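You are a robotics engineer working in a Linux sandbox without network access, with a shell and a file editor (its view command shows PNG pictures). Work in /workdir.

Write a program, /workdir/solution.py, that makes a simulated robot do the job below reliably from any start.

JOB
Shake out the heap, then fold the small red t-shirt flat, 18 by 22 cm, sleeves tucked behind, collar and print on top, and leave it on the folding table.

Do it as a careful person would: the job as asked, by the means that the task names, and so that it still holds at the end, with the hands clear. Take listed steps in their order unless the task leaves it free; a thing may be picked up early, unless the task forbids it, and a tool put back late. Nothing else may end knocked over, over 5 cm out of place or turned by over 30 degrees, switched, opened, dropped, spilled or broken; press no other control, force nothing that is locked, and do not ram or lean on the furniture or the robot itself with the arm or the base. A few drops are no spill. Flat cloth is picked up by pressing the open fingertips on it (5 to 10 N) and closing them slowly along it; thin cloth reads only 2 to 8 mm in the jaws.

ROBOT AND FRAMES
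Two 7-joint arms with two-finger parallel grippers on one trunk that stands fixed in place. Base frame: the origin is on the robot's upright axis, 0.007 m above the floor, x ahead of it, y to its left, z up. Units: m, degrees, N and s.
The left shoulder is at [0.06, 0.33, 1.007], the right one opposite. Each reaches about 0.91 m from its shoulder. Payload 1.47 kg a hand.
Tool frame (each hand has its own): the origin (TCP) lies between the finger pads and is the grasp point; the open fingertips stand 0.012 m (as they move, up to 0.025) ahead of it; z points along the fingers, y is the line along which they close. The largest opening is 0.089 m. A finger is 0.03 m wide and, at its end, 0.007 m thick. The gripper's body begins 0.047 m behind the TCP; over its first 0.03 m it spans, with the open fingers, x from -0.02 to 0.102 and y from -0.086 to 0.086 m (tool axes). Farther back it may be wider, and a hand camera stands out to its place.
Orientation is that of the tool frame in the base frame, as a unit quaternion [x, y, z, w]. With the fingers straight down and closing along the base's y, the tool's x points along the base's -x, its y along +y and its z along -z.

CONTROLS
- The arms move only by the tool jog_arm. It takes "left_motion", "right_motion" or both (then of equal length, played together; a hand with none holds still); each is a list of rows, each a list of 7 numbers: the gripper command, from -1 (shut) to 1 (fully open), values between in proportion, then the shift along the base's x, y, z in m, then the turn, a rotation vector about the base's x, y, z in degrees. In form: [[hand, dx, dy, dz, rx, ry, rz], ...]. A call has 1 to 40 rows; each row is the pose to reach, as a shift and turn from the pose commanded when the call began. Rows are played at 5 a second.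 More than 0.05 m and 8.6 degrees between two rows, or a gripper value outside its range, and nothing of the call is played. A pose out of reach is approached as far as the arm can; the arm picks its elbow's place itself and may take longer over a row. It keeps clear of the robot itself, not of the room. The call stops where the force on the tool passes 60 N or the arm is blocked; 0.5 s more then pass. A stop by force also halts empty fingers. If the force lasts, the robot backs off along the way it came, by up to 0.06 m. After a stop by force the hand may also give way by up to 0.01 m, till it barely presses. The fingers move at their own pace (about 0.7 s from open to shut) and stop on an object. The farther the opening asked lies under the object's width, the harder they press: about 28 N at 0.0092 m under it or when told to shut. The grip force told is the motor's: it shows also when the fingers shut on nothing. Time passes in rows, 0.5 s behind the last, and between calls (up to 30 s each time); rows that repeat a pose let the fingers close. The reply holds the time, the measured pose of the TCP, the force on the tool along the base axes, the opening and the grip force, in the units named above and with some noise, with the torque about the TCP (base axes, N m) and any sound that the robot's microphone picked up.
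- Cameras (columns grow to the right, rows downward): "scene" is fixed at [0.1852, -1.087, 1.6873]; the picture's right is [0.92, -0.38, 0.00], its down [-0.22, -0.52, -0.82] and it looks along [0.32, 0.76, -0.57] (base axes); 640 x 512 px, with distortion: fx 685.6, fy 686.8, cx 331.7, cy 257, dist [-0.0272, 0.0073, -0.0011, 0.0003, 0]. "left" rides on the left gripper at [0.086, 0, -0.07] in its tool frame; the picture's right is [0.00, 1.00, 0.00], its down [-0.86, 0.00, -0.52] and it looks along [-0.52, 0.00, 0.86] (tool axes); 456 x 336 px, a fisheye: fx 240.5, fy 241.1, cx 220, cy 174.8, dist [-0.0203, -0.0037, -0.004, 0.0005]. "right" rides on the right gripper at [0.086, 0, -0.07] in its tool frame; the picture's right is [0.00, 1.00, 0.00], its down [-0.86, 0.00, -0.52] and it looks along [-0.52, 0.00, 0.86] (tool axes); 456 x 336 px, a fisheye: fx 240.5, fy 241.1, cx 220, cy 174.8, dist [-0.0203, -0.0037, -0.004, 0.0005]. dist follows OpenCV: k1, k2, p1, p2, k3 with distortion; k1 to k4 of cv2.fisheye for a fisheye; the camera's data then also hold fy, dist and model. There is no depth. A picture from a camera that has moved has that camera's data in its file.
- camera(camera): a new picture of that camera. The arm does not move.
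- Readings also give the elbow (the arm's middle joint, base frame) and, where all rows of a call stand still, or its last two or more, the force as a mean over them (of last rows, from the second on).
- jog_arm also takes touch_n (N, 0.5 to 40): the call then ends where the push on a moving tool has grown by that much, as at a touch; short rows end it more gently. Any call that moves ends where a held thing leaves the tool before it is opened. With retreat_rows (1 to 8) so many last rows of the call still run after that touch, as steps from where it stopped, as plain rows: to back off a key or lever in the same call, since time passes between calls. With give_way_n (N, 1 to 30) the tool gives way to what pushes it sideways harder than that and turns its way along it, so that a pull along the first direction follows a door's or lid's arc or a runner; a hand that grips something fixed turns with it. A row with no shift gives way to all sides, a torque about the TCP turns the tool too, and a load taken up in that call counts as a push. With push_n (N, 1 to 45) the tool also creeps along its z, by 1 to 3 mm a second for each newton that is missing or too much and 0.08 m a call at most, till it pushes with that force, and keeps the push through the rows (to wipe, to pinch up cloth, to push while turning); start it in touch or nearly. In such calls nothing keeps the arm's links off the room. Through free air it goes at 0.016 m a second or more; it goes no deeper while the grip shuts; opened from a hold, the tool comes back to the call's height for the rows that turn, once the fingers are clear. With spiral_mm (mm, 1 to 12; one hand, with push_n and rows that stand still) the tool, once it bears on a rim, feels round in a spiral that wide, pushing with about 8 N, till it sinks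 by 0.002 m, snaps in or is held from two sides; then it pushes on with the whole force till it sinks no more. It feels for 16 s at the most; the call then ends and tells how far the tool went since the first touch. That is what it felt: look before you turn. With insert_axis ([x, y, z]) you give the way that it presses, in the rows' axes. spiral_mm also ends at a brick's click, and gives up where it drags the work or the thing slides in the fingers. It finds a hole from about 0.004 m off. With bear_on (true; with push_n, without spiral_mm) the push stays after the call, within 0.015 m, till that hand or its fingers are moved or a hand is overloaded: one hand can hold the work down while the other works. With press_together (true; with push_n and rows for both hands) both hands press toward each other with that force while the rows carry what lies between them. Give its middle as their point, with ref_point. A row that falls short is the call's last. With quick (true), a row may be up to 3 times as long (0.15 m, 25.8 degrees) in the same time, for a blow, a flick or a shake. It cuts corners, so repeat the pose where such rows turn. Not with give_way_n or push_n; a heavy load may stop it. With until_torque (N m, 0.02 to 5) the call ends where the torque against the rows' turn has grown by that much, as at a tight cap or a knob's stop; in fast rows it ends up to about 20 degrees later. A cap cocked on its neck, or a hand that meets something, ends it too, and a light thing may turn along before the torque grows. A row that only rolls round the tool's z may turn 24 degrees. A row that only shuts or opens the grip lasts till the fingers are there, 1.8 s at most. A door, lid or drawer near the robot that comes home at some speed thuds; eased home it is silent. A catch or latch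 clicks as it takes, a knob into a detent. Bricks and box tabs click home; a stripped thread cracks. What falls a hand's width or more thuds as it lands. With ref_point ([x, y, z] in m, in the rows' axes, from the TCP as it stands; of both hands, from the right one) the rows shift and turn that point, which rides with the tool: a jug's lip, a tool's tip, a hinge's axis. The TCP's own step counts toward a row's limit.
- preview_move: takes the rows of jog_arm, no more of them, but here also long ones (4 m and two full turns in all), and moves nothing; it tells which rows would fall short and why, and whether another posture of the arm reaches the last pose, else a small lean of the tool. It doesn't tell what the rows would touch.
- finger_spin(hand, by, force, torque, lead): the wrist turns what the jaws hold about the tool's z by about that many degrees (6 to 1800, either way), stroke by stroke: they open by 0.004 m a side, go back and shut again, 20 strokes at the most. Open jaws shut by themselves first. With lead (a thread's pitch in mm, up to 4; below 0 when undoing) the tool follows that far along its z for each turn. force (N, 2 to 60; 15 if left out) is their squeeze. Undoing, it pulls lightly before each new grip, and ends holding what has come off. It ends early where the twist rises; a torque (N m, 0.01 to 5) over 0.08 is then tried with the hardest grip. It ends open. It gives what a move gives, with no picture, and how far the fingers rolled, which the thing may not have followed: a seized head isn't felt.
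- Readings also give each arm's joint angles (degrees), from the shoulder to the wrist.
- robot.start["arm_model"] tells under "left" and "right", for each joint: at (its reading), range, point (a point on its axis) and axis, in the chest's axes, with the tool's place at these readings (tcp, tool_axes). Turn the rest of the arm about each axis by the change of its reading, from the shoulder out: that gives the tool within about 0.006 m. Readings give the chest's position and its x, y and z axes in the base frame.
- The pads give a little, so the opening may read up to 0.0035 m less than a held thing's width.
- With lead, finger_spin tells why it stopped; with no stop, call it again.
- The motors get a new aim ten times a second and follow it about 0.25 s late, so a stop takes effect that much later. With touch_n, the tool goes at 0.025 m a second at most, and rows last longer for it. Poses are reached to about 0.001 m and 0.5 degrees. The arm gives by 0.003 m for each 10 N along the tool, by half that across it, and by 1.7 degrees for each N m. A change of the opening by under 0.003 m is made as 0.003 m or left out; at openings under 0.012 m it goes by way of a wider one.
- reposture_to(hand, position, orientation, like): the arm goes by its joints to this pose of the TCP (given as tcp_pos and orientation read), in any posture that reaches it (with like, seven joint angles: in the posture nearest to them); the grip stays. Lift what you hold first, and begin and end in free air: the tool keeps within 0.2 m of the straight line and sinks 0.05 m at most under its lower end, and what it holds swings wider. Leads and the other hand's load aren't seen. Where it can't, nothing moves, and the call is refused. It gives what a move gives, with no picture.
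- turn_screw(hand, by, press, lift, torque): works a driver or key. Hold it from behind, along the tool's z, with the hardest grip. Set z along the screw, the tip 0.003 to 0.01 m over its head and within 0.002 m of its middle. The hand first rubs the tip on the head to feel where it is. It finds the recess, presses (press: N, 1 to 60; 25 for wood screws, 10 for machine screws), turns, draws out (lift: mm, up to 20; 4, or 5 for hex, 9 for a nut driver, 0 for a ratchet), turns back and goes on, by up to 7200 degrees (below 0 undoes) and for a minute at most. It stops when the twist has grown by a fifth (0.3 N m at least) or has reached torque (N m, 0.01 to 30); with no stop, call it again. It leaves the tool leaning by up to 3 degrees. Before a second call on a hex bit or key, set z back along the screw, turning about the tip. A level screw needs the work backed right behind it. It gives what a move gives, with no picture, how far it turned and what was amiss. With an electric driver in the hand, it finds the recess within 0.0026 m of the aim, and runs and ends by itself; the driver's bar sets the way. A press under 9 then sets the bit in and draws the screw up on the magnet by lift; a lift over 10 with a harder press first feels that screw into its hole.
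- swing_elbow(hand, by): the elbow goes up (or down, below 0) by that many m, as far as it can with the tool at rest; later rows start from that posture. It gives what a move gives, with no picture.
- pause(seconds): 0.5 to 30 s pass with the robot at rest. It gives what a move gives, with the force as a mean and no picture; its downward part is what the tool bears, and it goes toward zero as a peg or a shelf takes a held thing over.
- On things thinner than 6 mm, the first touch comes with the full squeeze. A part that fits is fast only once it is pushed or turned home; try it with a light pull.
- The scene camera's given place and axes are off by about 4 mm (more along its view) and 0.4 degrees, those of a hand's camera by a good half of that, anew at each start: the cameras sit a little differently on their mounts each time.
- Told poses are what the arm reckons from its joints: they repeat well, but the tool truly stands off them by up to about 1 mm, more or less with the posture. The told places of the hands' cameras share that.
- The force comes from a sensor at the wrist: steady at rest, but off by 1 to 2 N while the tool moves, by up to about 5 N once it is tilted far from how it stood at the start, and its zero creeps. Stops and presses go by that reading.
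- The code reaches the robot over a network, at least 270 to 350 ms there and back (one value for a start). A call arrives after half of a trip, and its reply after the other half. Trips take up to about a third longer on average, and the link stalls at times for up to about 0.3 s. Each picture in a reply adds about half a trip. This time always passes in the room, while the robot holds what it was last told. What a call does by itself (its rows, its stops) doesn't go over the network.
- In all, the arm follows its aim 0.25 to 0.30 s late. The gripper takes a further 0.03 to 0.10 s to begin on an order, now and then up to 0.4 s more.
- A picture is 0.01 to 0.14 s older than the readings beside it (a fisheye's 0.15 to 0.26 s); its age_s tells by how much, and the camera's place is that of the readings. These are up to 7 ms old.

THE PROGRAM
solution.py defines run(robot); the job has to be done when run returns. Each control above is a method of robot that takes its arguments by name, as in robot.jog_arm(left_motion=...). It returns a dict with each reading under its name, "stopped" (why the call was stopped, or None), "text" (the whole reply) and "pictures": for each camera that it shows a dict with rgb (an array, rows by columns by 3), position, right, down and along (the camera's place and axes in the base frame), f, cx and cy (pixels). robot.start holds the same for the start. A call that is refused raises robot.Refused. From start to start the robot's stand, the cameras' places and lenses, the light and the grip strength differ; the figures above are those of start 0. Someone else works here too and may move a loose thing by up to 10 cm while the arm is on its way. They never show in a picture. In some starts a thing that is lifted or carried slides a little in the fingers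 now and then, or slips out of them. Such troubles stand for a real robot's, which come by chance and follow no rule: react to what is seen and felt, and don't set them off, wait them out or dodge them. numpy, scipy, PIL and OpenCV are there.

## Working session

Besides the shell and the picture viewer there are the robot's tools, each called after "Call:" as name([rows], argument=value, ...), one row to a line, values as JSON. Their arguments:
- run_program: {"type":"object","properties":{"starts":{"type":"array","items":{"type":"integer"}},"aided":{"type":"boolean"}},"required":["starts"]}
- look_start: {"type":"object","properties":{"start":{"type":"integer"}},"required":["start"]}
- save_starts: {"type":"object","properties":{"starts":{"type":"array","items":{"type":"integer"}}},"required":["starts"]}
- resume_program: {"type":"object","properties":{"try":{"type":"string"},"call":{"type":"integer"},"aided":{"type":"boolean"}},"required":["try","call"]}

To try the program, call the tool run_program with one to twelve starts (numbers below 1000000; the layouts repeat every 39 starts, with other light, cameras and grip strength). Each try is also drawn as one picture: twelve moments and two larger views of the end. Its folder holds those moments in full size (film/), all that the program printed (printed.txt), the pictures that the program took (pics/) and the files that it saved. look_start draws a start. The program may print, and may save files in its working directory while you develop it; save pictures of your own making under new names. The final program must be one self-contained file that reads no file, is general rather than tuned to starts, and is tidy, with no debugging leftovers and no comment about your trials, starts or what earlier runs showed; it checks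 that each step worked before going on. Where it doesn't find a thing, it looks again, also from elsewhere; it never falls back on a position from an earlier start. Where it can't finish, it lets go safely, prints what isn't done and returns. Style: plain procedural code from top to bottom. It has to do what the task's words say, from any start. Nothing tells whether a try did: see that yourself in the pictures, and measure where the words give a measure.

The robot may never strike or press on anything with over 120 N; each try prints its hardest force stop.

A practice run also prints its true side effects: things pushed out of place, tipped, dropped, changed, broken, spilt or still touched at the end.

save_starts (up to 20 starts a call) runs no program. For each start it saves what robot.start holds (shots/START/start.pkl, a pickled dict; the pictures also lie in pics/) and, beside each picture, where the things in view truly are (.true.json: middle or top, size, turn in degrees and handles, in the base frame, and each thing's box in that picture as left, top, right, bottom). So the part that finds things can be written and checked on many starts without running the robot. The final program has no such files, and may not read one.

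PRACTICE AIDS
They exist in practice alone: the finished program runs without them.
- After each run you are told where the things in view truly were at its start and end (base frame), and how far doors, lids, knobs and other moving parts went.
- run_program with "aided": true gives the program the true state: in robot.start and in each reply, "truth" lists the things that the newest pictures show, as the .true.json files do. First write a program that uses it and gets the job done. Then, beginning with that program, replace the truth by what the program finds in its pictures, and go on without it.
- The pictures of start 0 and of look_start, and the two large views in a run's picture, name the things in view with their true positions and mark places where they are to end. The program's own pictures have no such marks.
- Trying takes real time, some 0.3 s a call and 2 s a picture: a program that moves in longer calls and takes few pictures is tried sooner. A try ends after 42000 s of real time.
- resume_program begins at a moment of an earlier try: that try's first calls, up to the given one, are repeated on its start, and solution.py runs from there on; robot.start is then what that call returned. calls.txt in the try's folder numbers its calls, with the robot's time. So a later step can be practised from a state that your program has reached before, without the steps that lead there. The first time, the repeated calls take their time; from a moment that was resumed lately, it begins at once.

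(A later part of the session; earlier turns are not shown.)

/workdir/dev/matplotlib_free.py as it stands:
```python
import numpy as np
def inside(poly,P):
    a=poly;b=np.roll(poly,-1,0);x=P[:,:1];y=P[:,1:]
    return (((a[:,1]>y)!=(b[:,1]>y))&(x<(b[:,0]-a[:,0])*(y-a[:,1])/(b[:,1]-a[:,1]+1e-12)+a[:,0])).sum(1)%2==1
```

```bash
cd /workdir/dev; cat parts/40_shaking*
```

```text
# ---------------------------------------------------------------- shaking out

HEM_CORNERS = np.multiply(HALF_CUT["hem"], [[1, 1], [1, -1]])
OUTWARD_STROKES = {hand: np.array([-0.025, 0.035 * SIDE[hand]]) for hand in HANDS}


def shake_rows(hands, begin, stroke):
    middle = np.mean([begin[hand]["point"] for hand in hands], axis=0)
    steps = [{hand: (middle + 0.96 * (begin[hand]["point"] - middle) - drop * UP, None, None) for hand in hands}
             for drop in (stroke, 0, stroke, 0, 0)]
    return plan(together(*steps), begin, **FASTEST)


def shake(hands):
    """Jerk the hanging shirt up and down."""
    rows = first(shake_rows(hands, posture(), stroke) for stroke in (0.13, 0.08, 0.04, 0.0))
    perform(rows, "shake the shirt", quick=True)
    check_hold(hands)


def trail_rows(hand, begin):
    """Rows that hang the shirt from one hand, and rows that then draw it along the table toward the far arm."""
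    held, side = begin[hand]["point"], SIDE[rig["far"]]
    lift = at(held[:2] - 0.03 * heading(outward(hand, held)), max(held[2], 0.15))
    for half, z, toward, x in itertools.product((0.23, 0.15), (0.54, 0.45), (side, -side), (-0.07, -0.1)):
        ys = np.array([0.03 - half, 0.11 - half, half]) * toward - 0.05
        poses = [(point, relaxed(hand, point), None) for point in np.column_stack([[x] * 3, ys, [z, z - 0.09, 0.045]])]
        up = plan({hand: [(lift, None, None, 2), poses[0]]}, begin, **BRISK)
        out = up and plan({hand: poses[1:]}, up[-1], **BRISK)
        if out and shake_rows([hand], up[-1], 0.08):
            return up, out
    return None, None


def leave_drawn_out(hand, rows):
    """Let go at the end of a draw. The shirt's trailing end, which hung lowest, is the one to take next."""
    way = unit((rows[-1][hand]["point"] - rows[0][hand]["point"])[:2])
    rig.update(tried=[], draws=rig["draws"] + 1, promising=-way)
    let_go([hand], {hand: 0.04 * way})


def shake_by_one_hand(hand):
    up, out = trail_rows(hand, posture())
    perform(up, "lift the shirt", quick=True)
    shake([hand])
    perform(out, "draw the shirt out", quick=True)
    leave_drawn_out(hand, out)


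def span_of(state):
    """The line from the right hand to the left: its middle, the way it faces and its length."""
    left, right = state["left"]["point"][:2], state["right"]["point"][:2]
    return (left + right) / 2, wrap(bearing(left - right) - 90), np.linalg.norm(left - right)


def yaw_of(tool):
    """The side that the camera would be on if the fingers were swung straight down."""
    return np.degrees(np.arctan2(tool[1, 0] + tool[0, 1], tool[0, 0] - tool[1, 1]))


def both_hands(begin, middle, facing, gap, z):
    """Waypoints at the ends of a level line; the hands turn along with it as far as is easy."""
    step = {}
    for hand in HANDS:
        point = at(middle + SIDE[hand] * gap / 2 * heading(facing + 90), z)
        yaw = yaw_of(begin[hand]["tool"]) + facing - span_of(begin)[1]
        yaw = outward(hand, point) + np.clip(wrap(yaw - outward(hand, point)), -75, 75)
        step[hand] = point, relaxed(hand, point, yaw), None
    return step


def stretch_rows(begin, gap):
    middle, facing, _ = span_of(begin)
    return plan(together(both_hands(begin, middle, facing, gap, begin["left"]["point"][2])), begin, step=0.01)


def hoist_rows(begin):
    """Rows that lift two pinches and turn the shirt to hang along the table's front, with room to stretch it."""
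    middle, facing, gap = span_of(begin)
    for lead, goal in itertools.product((0.0, 0.2), ((-0.11, -0.06), (-0.14, -0.02), (-0.13, -0.1), (-0.2, -0.06))):
        steps = [both_hands(begin, middle + max(share, lead) * (goal - middle), (1 - share) * facing, gap,
                            0.13 + 0.3 * share ** 0.6) for share in np.linspace(0, 1, 3 + int(abs(facing) / 25))]
        rows = plan(together(*steps), begin, **BRISK)
        if rows and stretch_rows(rows[-1], 0.52):
            return rows
    return None


def stretch():
    """Draw the hands apart until the cloth between them is just taut."""
    perform(first(stretch_rows(posture(), gap) for gap in (0.52, 0.48, 0.42)), "stretch the shirt", touch_n=3)
    check_hold(HANDS)


def fling_rows(begin, end, travel, depth, backswing):
    """Rows to the start of a swing, and the swing that throws the shirt out and lays it down."""
    gap = span_of(begin)[2] - 0.008
    ahead = np.array([1, 1, 1, 1, 1, 1, 0.95, 0.7, 0.35, 0]) * travel
    ahead[:3] -= backswing * np.array([1, 1, 0.55])
    heights = 0.04 + np.array([0.39, 0.41, 0.38, 0.32, 0.43, 0.36, 0.22, 0.11, 0.06, 0]) * min(1, depth / 0.38)
    steps = [both_hands(begin, end + [x, 0], 0, gap, z) for x, z in zip(ahead, heights)]
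    ready = plan(together(both_hands(begin, end + [travel - 0.4 * backswing, 0], 0, gap, heights[0])), begin, **BRISK)
    swing = ready and plan(together(*steps), ready[-1], **FASTEST)
    return (ready, swing) if swing and len(swing) == len(steps) else None


def awkwardness(places):
    """How far these places lie beyond where the hands can pinch: over the table's end or by the towel warmer."""
    beyond = np.maximum(-0.31 - places[:, 1], places[:, 1] - np.interp(places[:, 0], [-0.1, 0], [0.2, 0.12]))
    return 100 * (beyond.clip(0) ** 2).sum()


def lay_sites(gap, depth, xs, wanted):
    """Where the hands may end a throw and how far they travel back in it, best first.

    The `wanted` points of the hanging shirt should land where they are easy to pinch."""
    half, sites = np.array([0, gap / 2]), []
    for x, y, travel in itertools.product(xs, np.arange(-0.2, 0.08, 0.01), np.arange(0, 0.25, 0.02)):
        end = np.array([x, y])
        if all(np.linalg.norm(at(end + [travel, 0] + SIDE[hand] * half, min(depth + 0.09, 0.47)) - shoulder(hand)) < 0.89
               for hand in HANDS):
            cost = awkwardness(end + np.vstack([wanted, half, -half])) - travel - 0.7 * x - 0.1 * SIDE[rig["far"]] * y
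            sites.append((cost, end, travel))
    return [site[1:] for site in sorted(sites, key=lambda site: site[0])]


def hung(grips, points):
    """Points of the cut when the shirt hangs from two grips: how far below them and to the left of their middle."""
    along = unit(grips[0] - grips[1])
    below = across(along) * np.sign(([0.22, 0.0] - grips[0]) @ across(along) + 1e-9)
    return (points - (grips[0] + grips[1]) / 2) @ np.column_stack([below, along])


def slide_rows(x, y):
    """Rows that shift both hands along the table with the shirt's edge between them."""
    begin = posture()
    middle, facing, gap = span_of(begin)
    steps = [both_hands(begin, middle + shift, facing, gap, 0.042)
             for shift in np.linspace((0, 0), (x, y), 3 + int(abs(y) / 0.04))[1:]]
    return plan(together(*steps), begin, margin=0.004)


def handy_for_far_arm(points):
    """Whether the far hand reaches these points with ease, without passing close by the other shoulder."""
    near, far = shoulder(rig["near"])[:2], shoulder(rig["far"])[:2]
    passing = SIDE[rig["far"]] * unit(points - far) @ across(near - far)
    return (np.linalg.norm(points - far, axis=-1) < 0.78) & (passing > 0.2)


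def slide_within_reach():
    """Draw the laid shirt along the table until the far hand will be able to take what the near one holds."""
    near, far = tcp_of(rig["near"])[:2], tcp_of(rig["far"])[:2]
    shifts = [y for y in SIDE[rig["far"]] * np.arange(0.28, 0.03, -0.02)
              if far[1] + y > RIGHT + 0.03 and not handy_for_far_arm(near + [0, 0.9 * y])]
    rows = first(slide_rows(0, y) for y in shifts)
    log("slide", shifts[:1], rows and rows[-1][rig["near"]]["point"], rig["why"], rows and str(rows[-1][rig["near"]]["joints"].round().astype(int)))
    if rows:
        perform(rows, "draw the shirt along")


def make_sure_it_landed():
    """If none of the thrown shirt is seen beyond the hands, draw it further onto the table, lest it slide off."""
    x, landed = span_of(posture())[0][0], np.zeros_like(ON_TABLE)
    for camera in ("scene", *HANDS):
        landed |= shirt_cells(photograph(camera)) & ON_TABLE & (MAP[..., 0] > x + 0.06)
        if area_of(landed) > 0.012:
            return
    log("short landing", area_of(landed))
    inward = np.arange(-0.06 - x, 0.02, -0.02)
    if len(inward):
        perform(first(slide_rows(shift, 0) for shift in inward), "get the shirt onto the table")


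def shake_by_both_hands(grips):
    """Lift, stretch and shake the pinched shirt and throw it out flat; `grips` are the held points of the cut, if known."""
    perform(hoist_rows(posture()), "lift the shirt", quick=True)
    check_hold(HANDS)
    stretch()
    shake(HANDS)
    stretch()
    gap = span_of(posture())[2]
    known = grips is not None and abs(np.linalg.norm(grips[0] - grips[1]) - gap) < 0.08
    last = known and throws_needed(grips) < 1
    if known:
        below = hung(grips, CUT)[:, 0]
        depth, wanted = max(below.max(), 0.27), hung(grips, CUT if last else HEM_CORNERS)
        xs = (-0.13, -0.15) if last else [np.interp(-below.min(), [0.05, 0.15], [-0.135, -0.115])]
    else:
        depth, wanted, xs = np.interp(gap, [0.36, 0.46], [0.35, 0.29]), [(0.25, 0.2), (0.25, -0.2)], [-0.115]
    sites = lay_sites(gap, depth, xs, wanted)
    throws = (fling_rows(posture(), *site, depth, backswing)
              for some in (sites[:12], sites[12:]) for backswing in (0.22, 0.14, 0.05) for site in some)
    ready, swing = first(throws) or (None, None)
    perform(ready, "carry the shirt", quick=True)
    perform(swing, "lay the shirt out", quick=True)
    log("laid", gap, known, last, span_of(swing[3])[0] - span_of(swing[-1])[0], span_of(swing[-1])[:2])
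    handing_over = known and grips[HANDS.index(rig["near"]), 0] < 0.12
    if last and slide_rows(-0.02, 0):
        perform(slide_rows(-0.02, 0), "draw the shirt smooth")
    elif handing_over:
        slide_within_reach()
    make_sure_it_landed()
    rig.update(draws=0, gap=gap, promising=np.array([-0.3, SIDE[rig["far"]]] if last else [1.0, 0.0]))
    let_go(HANDS if handing_over else [rig["near"]], OUTWARD_STROKES)


def put_down(shaking):
    """After a setback: open the hands. A shirt that is being shaken is drawn out along the table first."""
    keeper = first(hand for hand in (rig["near"], rig["far"]) if shaking and holds(hand) and tcp_of(hand)[2] > 0.08)
    others = [hand for hand in HANDS if hand != keeper and rig["grip"][hand] < 0.9]
    if others:
        let_go(others)
    if keeper:
        rows = first(route({OTHER[keeper]: pose}) for pose in parking_poses(OTHER[keeper]))
        if rows:
            play(rows, quick=True)
        up, out = trail_rows(keeper, posture())
        if up:
            play(up + out, quick=True)
            return leave_drawn_out(keeper, out)
        low = at(np.clip(tcp_of(keeper)[:2], (-0.08, -0.2), (0.1, 0.05)), 0.06)
        rows = plan({keeper: [(low, relaxed(keeper, low), None)]}, margin=0.0)
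        if rows:
            play(rows, quick=True)
        let_go([keeper])


def crowding(left, right):
    """0 where both hands can pinch at these points with ease, up to 1 where they hardly can, more where not."""
    shares = np.linspace(0, 1, 12)[:, None]
    arms = [point + shares * (shoulder(hand)[:2] - point) for hand, point in zip(HANDS, (left, right))]
    reach = max(np.linalg.norm(arm[0] - arm[-1]) for arm in arms)
    apart = np.linalg.norm(arms[0][:, None] - arms[1], axis=2)
    passing = min(apart[-1].min(), apart[:, -1].min())
    warmer = np.linalg.norm(np.maximum([0.05, 0.21] - np.vstack(arms), 0), axis=1).min()
    crossed = abs(wrap(bearing(left - right) - 90 + rig["yaw"]))
    return max(0, (reach - 0.82) / 0.05, (0.15 - apart.min()) / 0.16, (0.21 - passing) / 0.09, (0.12 - warmer) / 0.05,
               (crossed - 70) / 50)


def throws_needed(grips):
    """About how many throws have to follow one by these grips, until the shirt lies flat on its face.

    The last throw is by the hem's corners, each in the hand of its own side. A throw by a hem corner and the sleeve
    above it leaves that corner in front, for the far hand to take."""
    at_hem, sides = grips[:, 0] < 0.12, np.sign(grips[:, 1])
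    if at_hem.all():
        off = np.linalg.norm(HEM_CORNERS[:, None] - grips, axis=2).min(0).max()
        return min(4 * off, 0.6) + (1.1 if sides[0] < sides[1] else 0)
    if not at_hem.any():
        return 2.9
    if sides[0] != sides[1]:
        return 3.9
    return (1.5 if sides[0] == SIDE[rig["far"]] else 2.3) - 6 * hung(grips, CUT)[:, 0].min()


def corner_spots(view, lie):
    """Places to pinch at the corners of the lying shirt, with the point of the cut there and a measure of doubt.

    What the far hand still holds is among them, and is surer than any new pinch."""
    spots, mirror = [], [1, -1 if lie["face_up"] else 1]
    for corner, inward, bend in corners_of(view["shirt"]):
        grip = on_cut(lie, corner)
        near = np.linalg.norm(lie["rim"] - corner, axis=1) < 0.05
        doubt = 0.4 * (1 - lie["match"][near].mean()) + 4 * min(SPREAD[0].query(grip)[0], 0.1) if lie["sure"] else 0
        depth = np.interp(bend, [45, 65], [0.018, 0.009]) if lie["sure"] or not rig["draws"] else 0.018
        point = np.maximum(corner + depth * inward, SAFELY_ON)
        if view["shirt"][cell_of(point)]:
            spots.append({"point": point, "closing": bearing(inward), "leeway": 90, "opening": 0.04, "held": False,
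                          "grip": on_cut(lie, point) * mirror, "doubt": doubt + max(0, 1 - bend / 70)})
    if holds(rig["far"]):
        point = tcp_of(rig["far"])[:2]
        grip = on_cut(lie, point) * mirror
        for corner in HEM_CORNERS:
            grip = 0.96 * corner if np.linalg.norm(grip - corner) < 0.11 else grip
        spots = [spot for spot in spots if np.linalg.norm(spot["point"] - point) > 0.17]
        spots.append({"point": point, "held": True, "grip": grip, "doubt": -0.8})
    return spots


def making_way(begin, spot):
    """Rows that carry the near hand's pinch round to where it lets the far hand reach its spot."""
    near, far = rig["near"], rig["far"]
    held = begin[near]["point"][:2]
    start = bearing(held - spot["point"])
    radius = np.clip(0.85 * np.linalg.norm(held - spot["point"]), 0.22, 0.3)
    for angle in sorted(SIDE[near] * np.array([-20, 10, 40, 70, 95]), key=lambda angle: abs(angle - start)):
        arc = [at(spot["point"] + radius * heading(angle), 0.11) for angle in np.linspace(start, angle, 4)[1:]]
        if arc[-1][1] > RIGHT - 0.08 and crowding(**{near: arc[-1][:2], far: spot["point"]}) < 0.6:
            rows = plan({near: [(at(held - 0.01 * heading(outward(near, held)), 0.07), None, None)]
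                         + [(point, relaxed(near, point), None) for point in arc]}, begin, step=0.06, swing=20)
            if rows and approach({far: spot}, hoist_rows, rows[-1], tries=4):
                return rows
    return None


def pinch_pair(view, pair):
    """Pinch two corners, at once or one after the other; False, with nothing moved, if neither can be done."""
    near, far = rig["near"], rig["far"]
    free = {hand: spot for hand, spot in pair.items() if not spot["held"]}
    way = crowding(pair["left"]["point"], pair["right"]["point"]) < 1 and approach(free, hoist_rows)
    if way:
        pinch(view, free, way)
        return True
    way = far in free and approach({near: pair[near]}, lambda state: making_way(state, pair[far]), tries=2)
    if way:
        pinch(view, {near: pair[near]}, way)
        perform(making_way(posture(), pair[far]), "make way for the other hand", quick=True)
        pinch(view, {far: pair[far]}, approach({far: pair[far]}, hoist_rows))
    return bool(way)


def pair_cost(left, right, sure):
    """The lower, the sooner a throw by these two spots leads to the shirt lying flat; infinite if it is of no use.

    Of a shirt whose cut can't be made out, the ends of a long draw are worth a throw, and so is a corner that has
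    fallen forward from between two such ends."""
    apart = np.linalg.norm(left["point"] - right["point"])
    cost = left["doubt"] + right["doubt"] + 0.3 * min(1, crowding(left["point"], right["point"]))
    if sure and apart > 0.17:
        grips = np.array([left["grip"], right["grip"]])
        repeats = sum(np.abs(grips - earlier).max() < 0.08 for earlier in rig["tried"][-4:])
        return cost + throws_needed(grips) + 0.3 * repeats ** 2
    if rig["draws"] and apart > max(0.43 - 0.06 * rig["draws"], 0.25):
        return cost - 4 * apart
    held, free = (left, right) if left["held"] else (right, left)
    forward = free["point"][0] - held["point"][0]
    if held["held"] and rig["gap"] > 0.465 and forward > 0.13 and free["doubt"] < 0.3 and 0.22 < apart < 0.47:
        return cost + 5 - forward
    return np.inf


def shake_out(view, lie):
    """One round of shaking, by the most promising corners that the hands can take.

    A shapeless shirt is hung from one corner and drawn out long; after that it is thrown by two corners."""
    near, far, spots = rig["near"], rig["far"], corner_spots(view, lie)
    middle = MAP[view["shirt"]].mean(0)
    options = [(5.6 + spot["doubt"] - 4 * (spot["point"] - middle) @ rig["promising"], [spot])
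               for spot in spots if not spot["held"]]
    pairs = itertools.product(*[[spot for spot in spots if (hand == far if spot["held"] else pinch_tools(hand, spot))]
                                for hand in HANDS])
    options += [(pair_cost(left, right, lie["sure"]), [left, right]) for left, right in pairs]
    options.sort(key=lambda option: option[0] + rig["luck"].random() * (0.1 + 0.5 * rig["setbacks"]))
    for cost, chosen in options:
        if cost == np.inf or holds(far) and not any(spot["held"] for spot in chosen):
            break
        if len(chosen) == 2:
            closing = bearing(chosen[0]["point"] - chosen[1]["point"])
            grips = np.array([spot["grip"] for spot in chosen]) if lie["sure"] else None
            log("pair", cost, chosen[0]["point"], chosen[1]["point"], grips, "held" * holds(far))
            if pinch_pair(view, {hand: {**spot, "closing": closing} for hand, spot in zip(HANDS, chosen)}):
                rig["tried"] += [grips] * lie["sure"]
                return shake_by_both_hands(grips)
        else:
            way = approach({near: chosen[0]}, lambda state: trail_rows(near, state)[1], tries=4)
            log("single", cost, chosen[0]["point"], bool(way))
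            if way:
                pinch(view, {near: chosen[0]}, way)
                return shake_by_one_hand(near)
    if not holds(far):
        raise Hindered("found no corner of the shirt within reach")
    return let_go([far], OUTWARD_STROKES)
```

```bash
cd /workdir/dev; cat parts/50_folding* parts/60_main*
```

```text
# ---------------------------------------------------------------- folding

HALF_STRIP = WIDTH / 2 + 0.002
DRAG_STYLES = ((0.8, 1), (0.8, 0), (0.4, 1), (0.2, 0), (0.5, 0.5), (0, 1), (-0.3, 0))


def fold_way(spot, point, tool, lean):
    """Waypoints that carry a pinch over in an arc. The wrist leans ahead, so that the cloth's edge falls forward."""
    way, shares = unit(spot["travel"]), np.array([0, 0.06, 0.2, 0.4, 0.6, 0.8, 0.94, 1])
    roll = at(across(way), 0) * (0 if lean is None else np.radians(lean) - np.arcsin(-tool[:2, 2] @ way))
    last = turn(roll) @ tool
    clearance = np.interp(np.linalg.norm(spot["travel"]), [0.06, 0.2], [0.01, 0.022]) + 0.012 * abs(last[2, 1])
    end = at(point[:2] + spot["travel"] + 0.02 * (tool - last)[:2, 2], pinch_height(last) + clearance)
    heights = np.maximum(2 * spot["apex"] * np.sqrt(shares * (1 - shares)), spot["rise"] * (1 - shares ** 2))
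    return [(point + share * (end - point) + height * UP, turn(share * roll) @ tool, None)
            for share, height in zip(shares, heights)]


def drag_way(spot, point, tool, style):
    """Waypoints that drag a pinch along its path. The style tells by what shares the wrist turns along and straightens up."""
    turning, straightening = style
    upright, way = turn_between(tool, fingers_down(yaw_of(tool))), []
    for share, (shift, angle) in zip(np.linspace(0, 1, len(spot["path"])), spot["path"]):
        turned = turn(np.radians(turning * angle) * UP) @ turn(share * straightening * upright) @ tool
        way.append((at(point[:2] + shift + 0.02 * (tool - turned)[:2, 2], pinch_height(turned) + 0.012), turned, None))
    return way


def carrying(spots, way_of, styles, begin):
    """Rows that carry the pinches in the first of the styles that the arms can do."""
    return first(plan({hand: way_of(spot, begin[hand]["point"], begin[hand]["tool"], style)
                       for hand, spot in spots.items()}, begin, step=0.03, margin=0.006) for style in styles)


def way_to_carry(spots, way_of, styles):
    return approach(spots, lambda state: carrying(spots, way_of, styles, state))


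def carry(view, spots, way_of, styles, makeshifts):
    """Pinch the spots, carry them and let go; False, with nothing moved, if the arms can't."""
    way = way_to_carry(spots, way_of, styles)
    log("carry", {hand: (spot["point"], spot.get("travel"), spot.get("rise")) for hand, spot in spots.items()}, styles, bool(way) or rig["why"])
    if way:
        pinch(view, spots, way)
        perform(carrying(spots, way_of, styles + makeshifts, posture()), "carry the cloth")
        let_go(spots, {hand: spot["stroke"] for hand, spot in spots.items()})
    return bool(way)


def fold(view, options):
    """Fold by the first of these sets of spots that the arms can manage."""
    return any(carry(view, spots, fold_way, leans, (None, 0, -20, -40))
               for spots in options for leans in ((45, 25), (None, -25)))


def measured(lie, points):
    """How far points lie from the hem toward the collar, and to the left of the shirt's middle line."""
    return spun(points - lie["hem"], -lie["angle"]).T


def flap_spots(view, lie):
    """Spots from which to fold in what stands out beside the strip: sleeves first, then the hem's corners."""
    rim = outline(view["shirt"])
    along, aside = measured(lie, rim)
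    edges = [np.median(np.append(aside[(abs(along - 0.3) < 0.08) & (side * aside > 0)], side)) for side in (1, -1)]
    creases = [edge - np.sign(edge) * HALF_STRIP for edge in edges if abs(edge) < 0.125]
    middle, spots = np.mean(creases or 0), []
    for sleeve, side in itertools.product((True, False), (1, -1)):
        tip = np.argmax(np.where(along > 0.2, side * aside + 0.2 * along, -1) if sleeve else
                        np.where(along < 0.16, side * aside - 0.15 * along, -1))
        inward = unit(MAP[view["shirt"] & (np.linalg.norm(MAP - rim[tip], axis=-1) < 0.04)].mean(0) - rim[tip])
        point, way = np.maximum(rim[tip] + 0.011 * inward, SAFELY_ON), heading(lie["angle"] - 90 * side)
        flap = side * (measured(lie, point)[1] - middle) - HALF_STRIP
        travel = max(2 * flap + np.interp(flap, [0.095, 0.15], [0.012, -0.025]), 0.1) if sleeve else 2 * flap + 0.034
        if side * (aside[tip] - middle) > HALF_STRIP + (0.028 if sleeve else 0.016):
            spots.append({"point": point, "closing": lie["angle"] + 90, "leeway": 90, "opening": 0.035,
                          "travel": max(travel, 0.05) * way, "stroke": 0.04 * way, "rise": 0.005,
                          "apex": 0.01 + travel / 4, "sleeve": sleeve})
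    log("edges", edges, [spot["travel"] for spot in spots])
    return sorted(spots, key=lambda spot: (not spot["sleeve"], len(pinch_tools(rig["near"], spot))))


def ready_to_fold(view, lie):
    """Whether the shirt lies flat on its face, with its sleeves and hem within reach."""
    if not lie["sure"] or lie["face_up"] or area_of(view["shirt"]) < 0.117 * lie["size"] ** 2:
        return False
    marks = np.array([(0.05, 0.154, 0.024), (0.13, 0.153, 0.018), (0.2, 0.152, 0.018), (0.395, 0.11, 0.016),
                      (0.41, 0.07, 0.014), (0.0, 0.09, 0.03), (0.0, 0.0, 0.03), (0.33, 0.17, 0.045)])
    off = cKDTree(lie["rim"]).query([placed(lie, marks[:, :2] * [1, side]) for side in (1, -1)])[0]
    log("marks", *[" ".join(str(round(1000 * value)) for value in row) for row in off])
    return np.all(off < marks[:, 2]) and all(
        any(way_to_carry({hand: spot}, fold_way, (25, None, -25)) for hand in (rig["near"], rig["far"]))
        for spot in flap_spots(view, lie))


def fold_flap(view, spot):
    if not fold(view, [{hand: spot} for hand in (rig["near"], rig["far"])]):
        raise Hindered("could not reach the shirt's side")


def strip_lie(view, lie):
    """The lie set along the middle of the strip that is left once both sides are folded in."""
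    along, aside = measured(lie, MAP[view["shirt"]])
    slope, offset = np.polyfit(along, aside, 1)
    return {"hem": lie["hem"] + spun([along.max() - LENGTH, offset], lie["angle"]), "size": 1.0,
            "angle": lie["angle"] + np.degrees(np.arctan(slope))}


def strip_corners(view, lie):
    """Points just inside the strip's corners, in the shirt's own axes: the shoulders, then the hem's ends."""
    rim = measured(lie, outline(view["shirt"])).T
    return np.array([rim[np.argmax(rim @ [end, 1.2 * side])] - [0.01 * end, 0.01 * side]
                     for end in (1, -1) for side in (1, -1)])


def halving_spots(lie, corners, rise):
    """Spots for both hands at the strip's shoulders. Lifting them by `rise` draws the hem nearer, for a shorter way."""
    drawn = np.interp(rise, [0.01, 0.19, 0.233], [0, 0.105, 0.15])
    travel = -(2 * (corners[:2, 0].mean() - LENGTH + HEIGHT) - 0.04 - drawn) * heading(lie["angle"])
    points = np.maximum(placed(lie, corners[:2]), SAFELY_ON)
    points = min(points, points[::-1], key=lambda pair: crowding(*pair) + crowding(*pair + travel))
    return {hand: {"point": point, "closing": lie["angle"], "leeway": 90, "opening": 0.03, "travel": travel,
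                   "stroke": 0.06 * unit(travel), "rise": rise, "apex": 0.14} for hand, point in zip(HANDS, points)}


def fold_in_half(view, lie, rises):
    """Carry both shoulders over to the hem; False, with nothing moved, if the hands can't from here."""
    return fold(view, [halving_spots(lie, strip_corners(view, lie), rise) for rise in rises])


def strip_goals(lie):
    """Lies along the table's front, as far toward the near arm as the far hand can follow."""
    side, near, far = SIDE[rig["far"]], shoulder(rig["near"])[:2], shoulder(rig["far"])[:2]
    track = np.column_stack([np.full(40, FRONT + 0.04), np.linspace(-0.28, 0.1, 40)])[::int(side)] - far
    within = (np.linalg.norm(track, axis=1) < 0.82) & (side * unit(track) @ across(near - far) > 0.175)
    limit, goals = far[1] + track[within.argmax(), 1], []
    for toward_far, slant, shift in itertools.product((False, True), (10, 0, 20), (0, 0.03, -0.03, 0.06)):
        angle = side * (90 - slant if toward_far else -90 - slant)
        reach = LENGTH / 2 * heading(angle)[1]
        middle = min(limit + side * (abs(reach) - 0.02), 0.2 - reach) + side * shift
        goal = {"hem": np.array([FRONT + 0.022 - spun(STRIP, angle)[:, 0].min(), middle - reach]),
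                "angle": angle, "size": 1.0}
        if placed(goal, STRIP)[:, 1].min() > RIGHT + 0.02 and not UNDER_WARMER[cell_of(placed(goal, STRIP))].any():
            goals.append(goal)
    return [goal for goal in goals if abs(wrap(goal["angle"] - lie["angle"] + 40 * side)) < 100]


def dragging_spots(lie, goal, corners):
    """Pairs of spots at the strip's two ends from which it can be dragged to the goal; leading corners first."""
    spin, middle = wrap(goal["angle"] - lie["angle"]), np.array([LENGTH / 2, 0])
    shares = np.linspace(0, 1, 8)
    paths = np.array([(1 - share) * placed(lie, middle) + share * placed(goal, middle)
                      + spun(corners - middle, lie["angle"] + share * spin) for share in shares])
    paths[1:] += np.maximum(SAFELY_ON - 0.02 - paths[1:].min(1, keepdims=True), 0)
    inward = unit(paths[:, [1, 0, 3, 2]] - paths)
    pushing = (np.diff(paths, axis=0) * inward[1:]).sum(2).clip(0).sum(0) * [6, 6, 2, 2]
    options = []
    for pair in itertools.permutations(range(4), 2):
        reach = max(np.linalg.norm(paths[:, i] - shoulder(hand)[:2], axis=1).max() for hand, i in zip(HANDS, pair))
        if pair[0] // 2 != pair[1] // 2 and reach < 0.87:
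            cost = max(crowding(*step) for step in paths[:, pair]) + pushing[list(pair)].sum()
            options.append((cost, {hand: {"point": np.maximum(paths[0, i], SAFELY_ON), "closing": lie["angle"] + 90,
                                          "leeway": 90, "opening": 0.035,
                                          "stroke": 0.035 * unit(paths[-1, i] - paths[-1, i ^ 1]),
                                          "path": list(zip(paths[:, i] - paths[0, i], shares * spin))}
                                   for hand, i in zip(HANDS, pair)}))
    return [spots for cost, spots in sorted(options, key=lambda option: option[0])[:4]]


def tug_spot(view, lie, goal):
    """A spot on the strip's rim from which one hand can draw it, unturned, toward the goal."""
    rim, middle = outline(view["shirt"]), MAP[view["shirt"]].mean(0)
    shift = np.maximum(placed(goal, [LENGTH / 2, 0]) - middle, SAFELY_ON - rim.min(0))
    return {"point": rim[np.argmax(unit(rim - middle) @ shift)] - 0.012 * unit(shift), "closing": bearing(shift),
            "leeway": 90, "opening": 0.04, "stroke": 0.035 * unit(shift), "path": [(0 * shift, 0), (shift, 0)]}


def swivel(view, lie, rises):
    """Drag the strip to where both hands can fold it in half, or a part of the way; gives how it should lie then."""
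    corners = strip_corners(view, lie)
    workable = (goal for rise in rises for goal in strip_goals(lie)[:6]
                if way_to_carry(halving_spots(goal, corners, rise), fold_way, (None, 25, -25)))

    def dragged(goal):
        log("goal", goal)
        return any(carry(view, spots, drag_way, DRAG_STYLES[:4], DRAG_STYLES[4:])
                   for spots in dragging_spots(lie, goal, corners))

    goal = first(goal for goal in itertools.islice(workable, 3) if dragged(goal))
    if goal:
        return goal
    for goal in strip_goals(lie)[:1]:
        spot, spin = tug_spot(view, lie, goal), wrap(goal["angle"] - lie["angle"])
        if np.linalg.norm(spot["path"][-1][0]) > 0.03 and carry(view, {rig["near"]: spot}, drag_way, DRAG_STYLES[:2], ()):
            return {**lie, "hem": lie["hem"] + spot["path"][-1][0]}
        halfway = {**lie, "hem": (lie["hem"] + goal["hem"]) / 2, "angle": lie["angle"] + spin / 2}
        if abs(spin) > 20 and dragged(halfway):
            return halfway
    raise Hindered("could not bring the shirt's shoulders within reach")


def extent(view, lie):
    """Length and width of the smallest rectangle round the cloth, the length being the side nearer to the lie's axis."""
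    rim = outline(view["shirt"])
    return min((np.ptp(spun(rim, turned - lie["angle"]), axis=0) for turned in range(-20, 21)), key=np.prod)


def flaw_of(view, lie, slack):
    """What is wrong with the folded shirt; None if nothing is."""
    length, width = extent(view, lie)
    log("rect", width, length, area_of(view["shirt"]) / (length * width), area_of(print_cells(view)) * 1e4)
    if area_of(print_cells(view)) < 0.003:
        return "the print is not on top"
    if max(abs(length - HEIGHT), abs(width - WIDTH)) > slack or area_of(view["shirt"]) < 0.75 * length * width:
        return f"the fold is uneven or off size, {100 * width:.0f} by {100 * length:.0f} cm"
    if area_of(view["shirt"] & ~ON_TABLE) > 0.0015:
        return "the shirt hangs over the table's edge"
    return None


# ---------------------------------------------------------------- the job

def fresh_attempt(number):
    rig.update(tried=[], draws=0, gap=0.0, promising=np.array([0.7, SIDE[rig["far"]] * bool(number)]))
    return {"number": number, "throws": 0, "lie": None, "flaps": 0, "drags": 0, "halved": False}


def next_step(attempt):
    """Look at the shirt and do what is due; True once it is folded as asked. Raises Spoilt if it has to be redone."""
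    lie = attempt["lie"]
    view = look(placed(lie, [0.1 if attempt["halved"] else 0.21, 0])[1] if lie else -0.07)
    slack = min(0.02 + 0.004 * attempt["number"], 0.032)

    # Shake it out until it lies flat on its face.
    if not lie:
        lie = recognise(view)
        log("lie", lie["score"], lie["sure"], "up" if lie["face_up"] else "down", wrap(lie["angle"]), lie["hem"], lie["size"], "area", area_of(view["shirt"]))
        if holds(rig["far"]) or not (attempt["throws"] and ready_to_fold(view, lie)):
            shake_out(view, lie)
            attempt["throws"] += 1
            return False

    # Check the finished fold.
    if attempt["halved"]:
        flaw = flaw_of(view, lie, slack)
        if flaw:
            raise Spoilt(flaw)
        return True

    # Fold the sleeves and sides onto the back.
    lie = attempt["lie"] = tracked(view, lie)
    if not lie:
        raise Spoilt("the shirt lost its shape")
    flaps = flap_spots(view, lie)
    if flaps and attempt["flaps"] < 7:
        fold_flap(view, flaps[0])
        attempt["flaps"] += 1
        return False

    # Fold the collar's end over onto the hem's, after turning the strip to where both hands can do so.
    lie = attempt["lie"] = strip_lie(view, lie)
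    length, width = extent(view, lie)
    log("strip", width, length, lie)
    if abs(width - WIDTH) > slack + 0.015 or length < 0.37 or attempt["drags"] > 3:
        raise Spoilt("the sides are not folded in evenly")
    rises = (0.01, 0.19, 0.233)
    attempt["halved"] = fold_in_half(view, lie, rises if attempt["drags"] else rises[:1])
    if not attempt["halved"]:
        attempt["lie"] = swivel(view, lie, rises)
        attempt["drags"] += 1
    return False


def shake_out_and_fold():
    """Work step by step, starting over from the shaking when a fold is spoilt."""
    attempt = fresh_attempt(0)
    for _ in range(120):
        try:
            if next_step(attempt):
                return
            rig["setbacks"] = 0
        except Hindered as trouble:
            log("HINDERED", *str(trouble).split(), rig["why"])
            put_down(not attempt["lie"])
            rig["setbacks"] += 1
            if attempt["lie"] and (isinstance(trouble, Spoilt) or rig["setbacks"] > 3):
                attempt, rig["setbacks"] = fresh_attempt(attempt["number"] + 1), 0
            if rig["setbacks"] > 8 or attempt["number"] > 6:
                raise
    raise Hindered("the shirt would not come to lie flat")


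def run(robot):
    rig.update(robot=robot, start=robot.start, now=robot.start, grip=dict.fromkeys(HANDS, WIDE), setbacks=0,
               luck=np.random.default_rng(0))
    try:
        find_table()
        shake_out_and_fold()
        print("The shirt is shaken out and folded, and lies on the table with its collar and print on top.")
    except Hindered as trouble:
        print(f"Not done: the shirt is not folded as asked ({trouble}).")
```

```bash
cd /workdir/dev; cat xdev.py; echo ------; cat e17.py; echo -----; cat mk.py; echo ----; cat kb.sh; cat kb.py; echo ----; cat wt.sh; cat ew.py
```

```text
# ================= development harness
import pickle, time, builtins
def print(*a,**k):
    with open('log.txt','a') as f: builtins.print(*a,**k,file=f)
def short(v):
    if isinstance(v,np.ndarray): return str(v.round(3).tolist()) if v.size<=4 else '.'
    if isinstance(v,(float,np.floating)): return f'{v:.3f}'
    if isinstance(v,dict): return '{'+' '.join(f'{k}:{short(x)}' for k,x in v.items())+'}'
    if isinstance(v,(list,tuple)): return '('+' '.join(map(short,v))+')' if len(v)<6 else '.'
    return str(v)[:40]
def log(*a): print('  ',*map(short,a))
def status(tag=''):
    r=rig['now']
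    print(f"{r['t']:.0f}s/{time.time()-rig['w']:.0f}",tag,*[f"{h[0]}{short(tcp_of(h))}w{r[h+'_gripper_width']*1000:.1f}" for h in HANDS if rig['grip'][h]<0])
def traced(*names):
    for n in names:
        def w(*a,_f=globals()[n],_n=n,**k):
            try: return _f(*a,**k)
            finally: status(_n)
        globals()[n]=w
class Spy:
    def __init__(s,r): s.r=r; s.start=r.start; s.Refused=r.Refused
    def __getattr__(s,n): return getattr(s.r,n)
    def jog_arm(s,**k):
        t=rig['now']['t']; r=s.r.jog_arm(**k); keep=lambda d:{a:b for a,b in d.items() if a.startswith(('left_','right_')) or a in('t','stopped')}
        with open('jogs.pk','ab') as f: pickle.dump((keep(rig['now']),k,keep(r)),f)
        if r['stopped'] and 'as was asked' not in r['stopped']: print('  STOPPED',r['stopped'])
        for l in r['text'].split('\n'):
            if l and not l.startswith(('t:','left_','right_','chest','left joints','right joints','stops so','hardest','stopped in')): print('  >',l)
        return r
    def reposture_to(s,**k):
        print('  reposture',k['hand'],rig['now'][k['hand']+'_joint angles'],np.round(k['like']),rig['now']['t']); r=s.r.reposture_to(**k); print('    ->',r[k['hand']+'_joint angles'],r['t'],r['stopped']); return r
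    def camera(s,camera):
        r=s.r.camera(camera=camera); rig['n']+=1
        if 'axes' not in rig: return r
        t=[t for t in r.get('truth',[]) if 'shirt' in t['name']]
        rig['truth']={k:(to_table(v) if k in('centre','corners','own_corners','neck') else v) for k,v in t[0].items()} if t else None
        tag='scene' if camera=='scene' else 'top' if tcp_of(camera)[2]>0.35 else 'near'
        pickle.dump(dict(pic=r['pictures'][camera],R=rig['axes'],o=rig['origin'],truth=rig['truth'],tag=tag,memo=rig.get('memo'),start={k:rig['start'][k] for k in('arm_model','chest position','chest axes')},r={k:v for k,v in rig['now'].items() if k not in('pictures','text','arm_model')}),open(f"s{rig['n']:03d}_{tag}_{camera}.pkl",'wb'))
        if tag=='top': print(f"== s{rig['n']:03d} {rig['now']['t']:.0f}s",rig['truth'] and rig['truth']['lies_open'],rig['truth'] and round(rig['truth'].get('top_z',0)-rig['origin'][2],3))
        return r
class Cap(Exception): pass
_step,_find,_run=next_step,find_table,run
def next_step(attempt):
    rig['memo']=dict(attempt)
    if rig['now']['t']>(CAP2 if attempt['lie'] else CAP1) or time.time()-rig['w']>WALL+(400 if attempt['lie'] else 0): look(-0.07); raise Cap()
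    return _step(attempt)
def find_table():
    if 'flat' in dir(rig['robot'].r):
        set_frame(YAW,ORG); rig["near"], rig["far"] = sorted(HANDS, key=lambda hand: np.linalg.norm(shoulder(hand)[:2] - [0, -0.05]))
        for h in(rig['far'],rig['near']): turn_camera_out(h)
        feel_table(rig['start']['pictures'])
    else: _find()
    log('frame',NO,rig['yaw']-YAW,(rig['origin']-ORG)@rig['axes'])
def run(robot):
    global YAW,ORG,NO
    NO=min(DEV,key=lambda i:np.linalg.norm(np.array(DEV[i][2])-robot.start.get('left_tcp_pos',0)))
    YAW,ORG,_=DEV[NO]; rig.update(n=0,w=time.time(),why=None); variant()
    try: _run(Spy(robot))
    except Cap: print('CAP')
    except Exception:
        import traceback; print(traceback.format_exc()[-900:])
traced('pinch','stretch','let_go')
------
CAP1,CAP2,WALL=1500,1700,7000
def variant(): pass
_flaw=flaw_of
def flaw_of(*a):
    photograph('scene'); f=_flaw(*a); print('done' if not f else 'Not',f); return f or 'again'
-----
import sys
from util import *
D={}
for i in range(39):
    R,o=true_frame(i); D[i]=(np.degrees(np.arctan2(R[1,0],R[0,0])).item(),o.tolist(),load(i)['left_tcp_pos'])
src=''.join(open(f).read() for f in sorted(glob.glob('parts/[1-8]*.py')))
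open('/workdir/solution.py','w').write(src+open('xdev.py').read()+f"\nDEV={D!r}\n"+open(sys.argv[1]).read())
----
#!/bin/bash
export OMP_NUM_THREADS=1 OPENBLAS_NUM_THREADS=1
echo "$@" | xargs -n2 -P2 timeout 560 python3 kb.py | sort -k2 -n | paste -d'|' - -
"""kinematic benchmark of the fold stage: kb.py seeds..."""
from feas import *
import dv,time
from fake import Fake
out=[]; VERB=os.environ.get('V')
def lg(*a):
    if a[0]=='carry':
        ok=a[-1] is True; s=list(a[1].values())[0]
        out.append(('.' if not VERB else '\n   '+('D' if s[2] is None else f'S{s[2]}')+str(a[2])+str([x if isinstance(x,str) else x.round(2).tolist() for x in a[-1] or ()])) if not ok else f'D{len(a[1])}' if s[2] is None else 'F' if len(a[1])==1 else f' S{s[2]}/{a[2][0]}')
dv.log=lg; dv.photograph=lambda c:None; dv.local_shift=lambda *a:(rng.normal(0,0.003,2),0)
if VERB=='2':
    import collections; CNT=collections.Counter(); _fo=dv.follow; LAST={}
    def fo(h,j,*a):
        LAST['j']=j; return _fo(h,j,*a)
    dv.follow=fo
    def tracer(n):
        f=getattr(dv,n)
        def w(*a,**k):
            r=f(*a,**k)
            if not r: CNT[n[:4]+':'+'/'.join(x[:5] for x in rig['why'] if isinstance(x,str))+(str((LAST['j'][[1,2,3,5]]/20).round().astype(int)*20) if 'reach' in rig['why'][:2][1:2] and len(rig['why'])==3 else '') if len(rig['why'])==3 else n[:4]+':arms']+=1
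            return r
        setattr(dv,n,w)
    for n in('route','descent','carrying'): tracer(n)
    def lg2(*a):
        lg(*a)
        if a[0]=='carry': out.append('' if a[-1] is True else str(CNT.most_common(4))); CNT.clear()
    dv.log=lg2
for seed in map(int,sys.argv[1:]):
    i=seed%39; rng=np.random.default_rng(seed); setup(i); out.clear(); t=time.time()
    rob=Fake(i); rob.r.update({k:np.array(v).tolist() for k,v in rig['now'].items()}); rig.update(robot=rob,now=dict(rob.r))
    lie=dict(hem=np.array([rng.uniform(-0.20,-0.15),rng.uniform(-0.13,-0.07)]),angle=rng.uniform(-10,8),size=1)
    def see(poly):
        view_from(FRONT-0.03,np.clip(placed(lie,[.21,0])[1]+(0,0,.15,-.1)[rig['setbacks']%4],-0.17,0.1)); return ideal(lie,poly)
    try:
        v=see(CUT); sp=flap_spots(v,lie)
        for s in sp:
            try: fold_flap(v,s)
            except Hindered as e: out.append('<'+str(e)[:30]+'>'); put_down(False)
            see(CUT)
        for k in range(5):
            v=see(dv.STRIP)
            try:
                if fold_in_half(v,lie,(0.01,0.19,0.233) if k else (0.01,)): break
                g=swivel(v,lie,(0.01,0.19,0.233)); a=g['angle']+rng.normal(0,3.5)
                lie=dict(hem=placed(g,[.21,0])+rng.normal(0,0.01,2)-0.21*heading(a),angle=a,size=1); rig['setbacks']=0
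            except Hindered as e: out.append('<'+str(e)[-20:]+'>'); put_down(False); rig['setbacks']+=1
        else: out.append('FAIL')
        see(CUT)
    except Hindered as e: out.append('!!'+str(e))
    print(seed,round(rig['yaw']),''.join(out),f'{time.time()-t:.0f}s',flush=True)
----
#!/bin/bash
rm -rf /tmp/fake/w_start*; export OMP_NUM_THREADS=1 OPENBLAS_NUM_THREADS=1
echo "$@" | xargs -n1 -P2 timeout 280 python3 world.py
python3 brief.py /tmp/fake/w_start*
CAP1,CAP2,WALL=250,450,6000
def variant(): pass
_flaw=flaw_of
def flaw_of(*a):
    photograph('scene'); f=_flaw(*a); print('done' if not f else 'Not',f); return f
```

```bash
cd /workdir/dev; cat world.py; cat sub.py; ls
```

```text
"""fake robot with an origami shirt, for logic + kinematics tests"""
from fake import *
from matplotlib_free import inside
from scipy import ndimage
HALF=np.array([(0,-0.42),(0.155,-0.42),(0.152,-0.173),(0.196,-0.187),(0.246,-0.105),(0.15,-0.042),(0.048,0),(0.028,-0.014),(0,-0.017)])
POLY=np.vstack([HALF,HALF[-2:0:-1]*[-1,1]])
G=np.stack(np.meshgrid(np.arange(-.25,.25,.002),np.arange(-.43,.01,.002)),-1).reshape(-1,2); G=G[inside(POLY,G)]
def un(v): return v/np.linalg.norm(v)
def ac(v): return np.array([-v[1],v[0]])
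class World(Fake):
    def __init__(s,i,seed=0):
        super().__init__(i); s.R,s.o=true_frame(i); s.rng=np.random.default_rng(seed+i); s.held={}; s.high=False; s.rays={}
        s.U=G*s.rng.uniform(.97,1.03); s.X=s.U.copy(); s.up=np.ones(len(G),bool); s.lay=np.zeros(len(G))
        for k in range(4):
            a=s.rng.uniform(0,7); s.fold(s.X.mean(0)+0.03*np.array([np.cos(a),np.sin(a)]),np.array([np.cos(a),np.sin(a)]))
        s.X+=[-0.19-s.X[:,0].min(),0.0-s.X[:,1].mean()]
    def flat(s,c,ang,up):
        d=np.array([np.cos(ang),np.sin(ang)]); s.X=c+np.outer(s.U[:,1]+0.21,d)-np.outer(s.U[:,0],ac(d))*(1 if up else -1); s.up[:]=up; s.lay[:]=0
    def fold(s,p,n,top=True):
        d=(s.X-p)@n; m=d>0; s.X[m]-=2*np.outer(d[m],n); s.up[m]^=True; s.lay[m]=(2*s.lay.max()+1 if top else 2*s.lay.min()-1)-s.lay[m]
    def tcp(s,h): return (np.array(s.r[h+'_tcp_pos'])-s.o)@s.R
    def jog_arm(s,**k):
        if 'touch_n' in k and len(s.held)==2 and s.tcp('left')[2]>0.2:
            g=np.linalg.norm(s.U[s.held['left']]-s.U[s.held['right']])
            n=1+sum(np.linalg.norm(np.array(s.r['left_tcp_pos'])+a[1:4]-s.r['right_tcp_pos']-b[1:4])<g for a,b in zip(k['left_motion'],k['right_motion'])); cut=n<len(k['left_motion'])
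            k['left_motion']=k['left_motion'][:n];k['right_motion']=k['right_motion'][:n]; r=super().jog_arm(**k)
            if cut: r['stopped']='as was asked'
            return r
        before={h:s.tcp(h) for h in('left','right')}
        r=super().jog_arm(**k)
        for h in('left','right'):
            if h+'_motion' in k and k[h+'_motion'][-1][0]<-0.99 and h not in s.held:
                d=np.linalg.norm(s.X-s.tcp(h)[:2],axis=1); s.held[h]=np.argmin(np.maximum(d,0.004)-1e-6*s.lay)
        if getattr(s,'laid',0) and len(s.held)==2 and r['left_gripper_width']<0.01: s.X+=(s.tcp('left')-before['left'])[:2]*[0,1]
        s.high|=any(s.tcp(h)[2]>0.3 for h in s.held)
        if len(s.held)==2 and s.tcp('left')[2]<0.1<before['left'][2]: s.dir=before['left'][:2]+np.array(k['left_motion'][-5][1:4])@s.R[:,:2]-s.tcp('left')[:2]
        opened=[h for h in s.held if r[h+'_gripper_width']>0.01]
        if not opened: s.top=max(r_[3] for h in('left','right') for r_ in k.get(h+'_motion',[]))
        if len(opened)==1<len(s.held): del s.held[opened[0]]; opened=[]
        if s.held and (opened or (s.high and all(s.tcp(h)[2]<0.1 for h in s.held))):
            P=[(before[h] if opened else s.tcp(h))[:2] for h in s.held]; tw=np.sign(before[list(s.held)[0]][1]-P[0][1]+1e-9); I=list(s.held.values()); U=s.U-s.U[I[0]]
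            if not s.high:
                p=s.X[I].mean(0); q=np.mean(P,0)
                if getattr(s,'laid',0): pass
                elif len(I)==2 and s.top<0.03:
                    a=np.angle(complex(*(P[1]-P[0]))/complex(*(s.X[I[1]]-s.X[I[0]]))); s.X=q+(s.X-p)@Rz(a)[:2,:2].T
                elif np.linalg.norm(q-p)<0.012: pass
                elif (q-p)@(p-s.X.mean(0))>0: s.X+=q-p
                else: s.fold((p+q)/2,un(p-q))
            elif len(I)==2:
                e=un(U[I[1]]); E=un(P[1]-P[0]); sg=np.sign(U.mean(0)@ac(e)); SG=np.sign(ac(E)@s.dir)
                s.X=P[0]+np.outer(U@e,E)+np.outer(U@ac(e),ac(E))*sg*SG; s.up[:]=sg*SG>0; s.lay[:]=0; s.fold(P[0]-0.022*SG*ac(E),-SG*ac(E),s.rng.random()<.5)
            else:
                e=un(U.mean(0)); s.X=P[0]+tw*(np.outer(U@e,[0,1])+np.outer(U@ac(e),[-1,0])); s.up[:]=True; s.lay[:]=0
                for n in([1,-.25*tw],[-1,-.25*tw])*3: s.fold(P[0]-[0,0.06*tw],un(np.array(n)),s.rng.random()<.5)
            s.laid=not opened; s.held={} if opened else s.held; s.high=False
        return r
    def camera(s,camera):
        p=dict(s.start['pictures'][camera])
        if camera not in s.rays:
            H,W=p['rgb'].shape[:2]; s.rays[camera]=ray({**p,'right':[1,0,0],'down':[0,1,0],'along':[0,0,1]},np.stack(np.meshgrid(np.arange(W),np.arange(H)),-1)).reshape(H,W,3)
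        if camera!='scene':
            M=Rot.from_quat(s.r[camera+'_orientation']).as_matrix(); p.update(position=s.r[camera+'_tcp_pos']+M@[0.086,0,-0.07],right=M[:,1],down=M@un(np.array([-.86,0,-.52])),along=M@un(np.array([-.52,0,.86])))
        D=s.rays[camera]@np.array([p['right'],p['down'],p['along']])@s.R; e=(p['position']-s.o)@s.R; Q=e[:2]+D[...,:2]*(-e[2]/np.minimum(D[...,2:],-1e-3))
        col=np.tile(np.array([150,40,45],np.uint8),(len(G),1)); u,v=np.abs(G[:,0]),-G[:,1]
        col[s.up&(u<.044)&((abs(v-.09)<.014)|(abs(v-.175)<.014))]=(215,215,205); col[s.up&(u<.066)&(abs(v-.138)<.011)]=(200,170,30)
        im=np.full((600,700,3),180,np.uint8); o=np.argsort(s.lay,kind='stable'); ij=((s.X[o]+[.5,.7])/.002)
        J=(ij[:,None]+[(.25,.25),(.75,.25),(.25,.75),(.75,.75)]).astype(int).reshape(-1,2); im[J[:,0],J[:,1]]=np.repeat(col[o],4,0)
        p['rgb']=cv2.remap(im,((Q[...,1]+.7)/.002).astype('f4'),((Q[...,0]+.5)/.002).astype('f4'),1,borderValue=(180,180,180))
        K=[np.argmin(np.linalg.norm(G-q,axis=1)) for q in((-.155,-.42),(.155,-.42),(.246,-.105),(-.246,-.105),(0,0))]; B=np.c_[s.X[K],np.zeros(5)]@s.R.T+s.o
        return {'text':'','pictures':{camera:p},'truth':[dict(name='shirt',own_corners=B[:4],neck=B[4],lies_open=round((im[...,0]!=180).sum()/len(G)*0.9,2))]}
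if __name__=='__main__':
    for i in sys.argv[1:]:
        d=f'/tmp/fake/w_start{i}'; os.system(f'rm -rf {d}; mkdir -p {d}'); os.chdir(d)
        sp=importlib.util.spec_from_file_location('sol','/workdir/solution.py');m=importlib.util.module_from_spec(sp);sp.loader.exec_module(m)
        try: m.run(World(int(i)%39,int(i)//39))
        except Exception:
            import traceback; print('start',i,traceback.format_exc()[-500:])
def sub(f,a,b):
    s=open(f).read(); assert s.count(a)==1,(f,a,s.count(a)); open(f,'w').write(s.replace(a,b))
def cut(f,a,b,new):
    s=open(f).read(); i=s.index(a); j=s.index(b,i+1) if b else len(s); open(f,'w').write(s[:i]+new+s[j:])
M,V,R,H,S,F=['parts/'+n+'.py' for n in('10_motion','20_vision','25_shirt','30_handling','40_shaking','50_folding')]
brief.py
cache.py
chain.py
chain2.py
chain3.py
chain4.py
dv.py
e0.py
e1.py
e10.py
e11.py
e12.py
e13.py
e14.py
e15.py
e16.py
e17.py
e2.py
e3.py
e4.py
e5.py
e6.py
e7.py
e8.py
e9.py
ew.py
fake.py
feas.py
fres.py
fv.py
fw.py
kb.py
kb.sh
kb2.py
kin.py
last.py
matplotlib_free.py
mk.py
mkset.py
mont.py
p1.py
packs.py
parts
parts_v1
parts_v2
parts_v3
parts_v4
parts_v5
rec.py
seq.py
sinfo.py
sub.py
t1.py
t10.py
t11.py
t12.py
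t13.py
t14.py
t15.py
t16.py
t17.py
t18.py
t19.py
t2.py
t20.py
t21.py
t22.py
t23.py
t24.py
t25.py
t26.py
t27.py
t28.py
t29.py
t3.py
t30.py
t31.py
t32.py
t33.py
t34.py
t35.py
t36.py
t37.py
t38.py
t39.py
t4.py
t40.py
t40.txt
t41.py
t42.py
t43.py
t44.py
t45.py
t5.py
t50.py
t51.py
t52.py
t53.py
t54.py
t6.py
t7.py
t8.py
t9.py
tops.py
tp.py
util.py
views.pk
world.py
wt.sh
xdev.py
xlib.py
```

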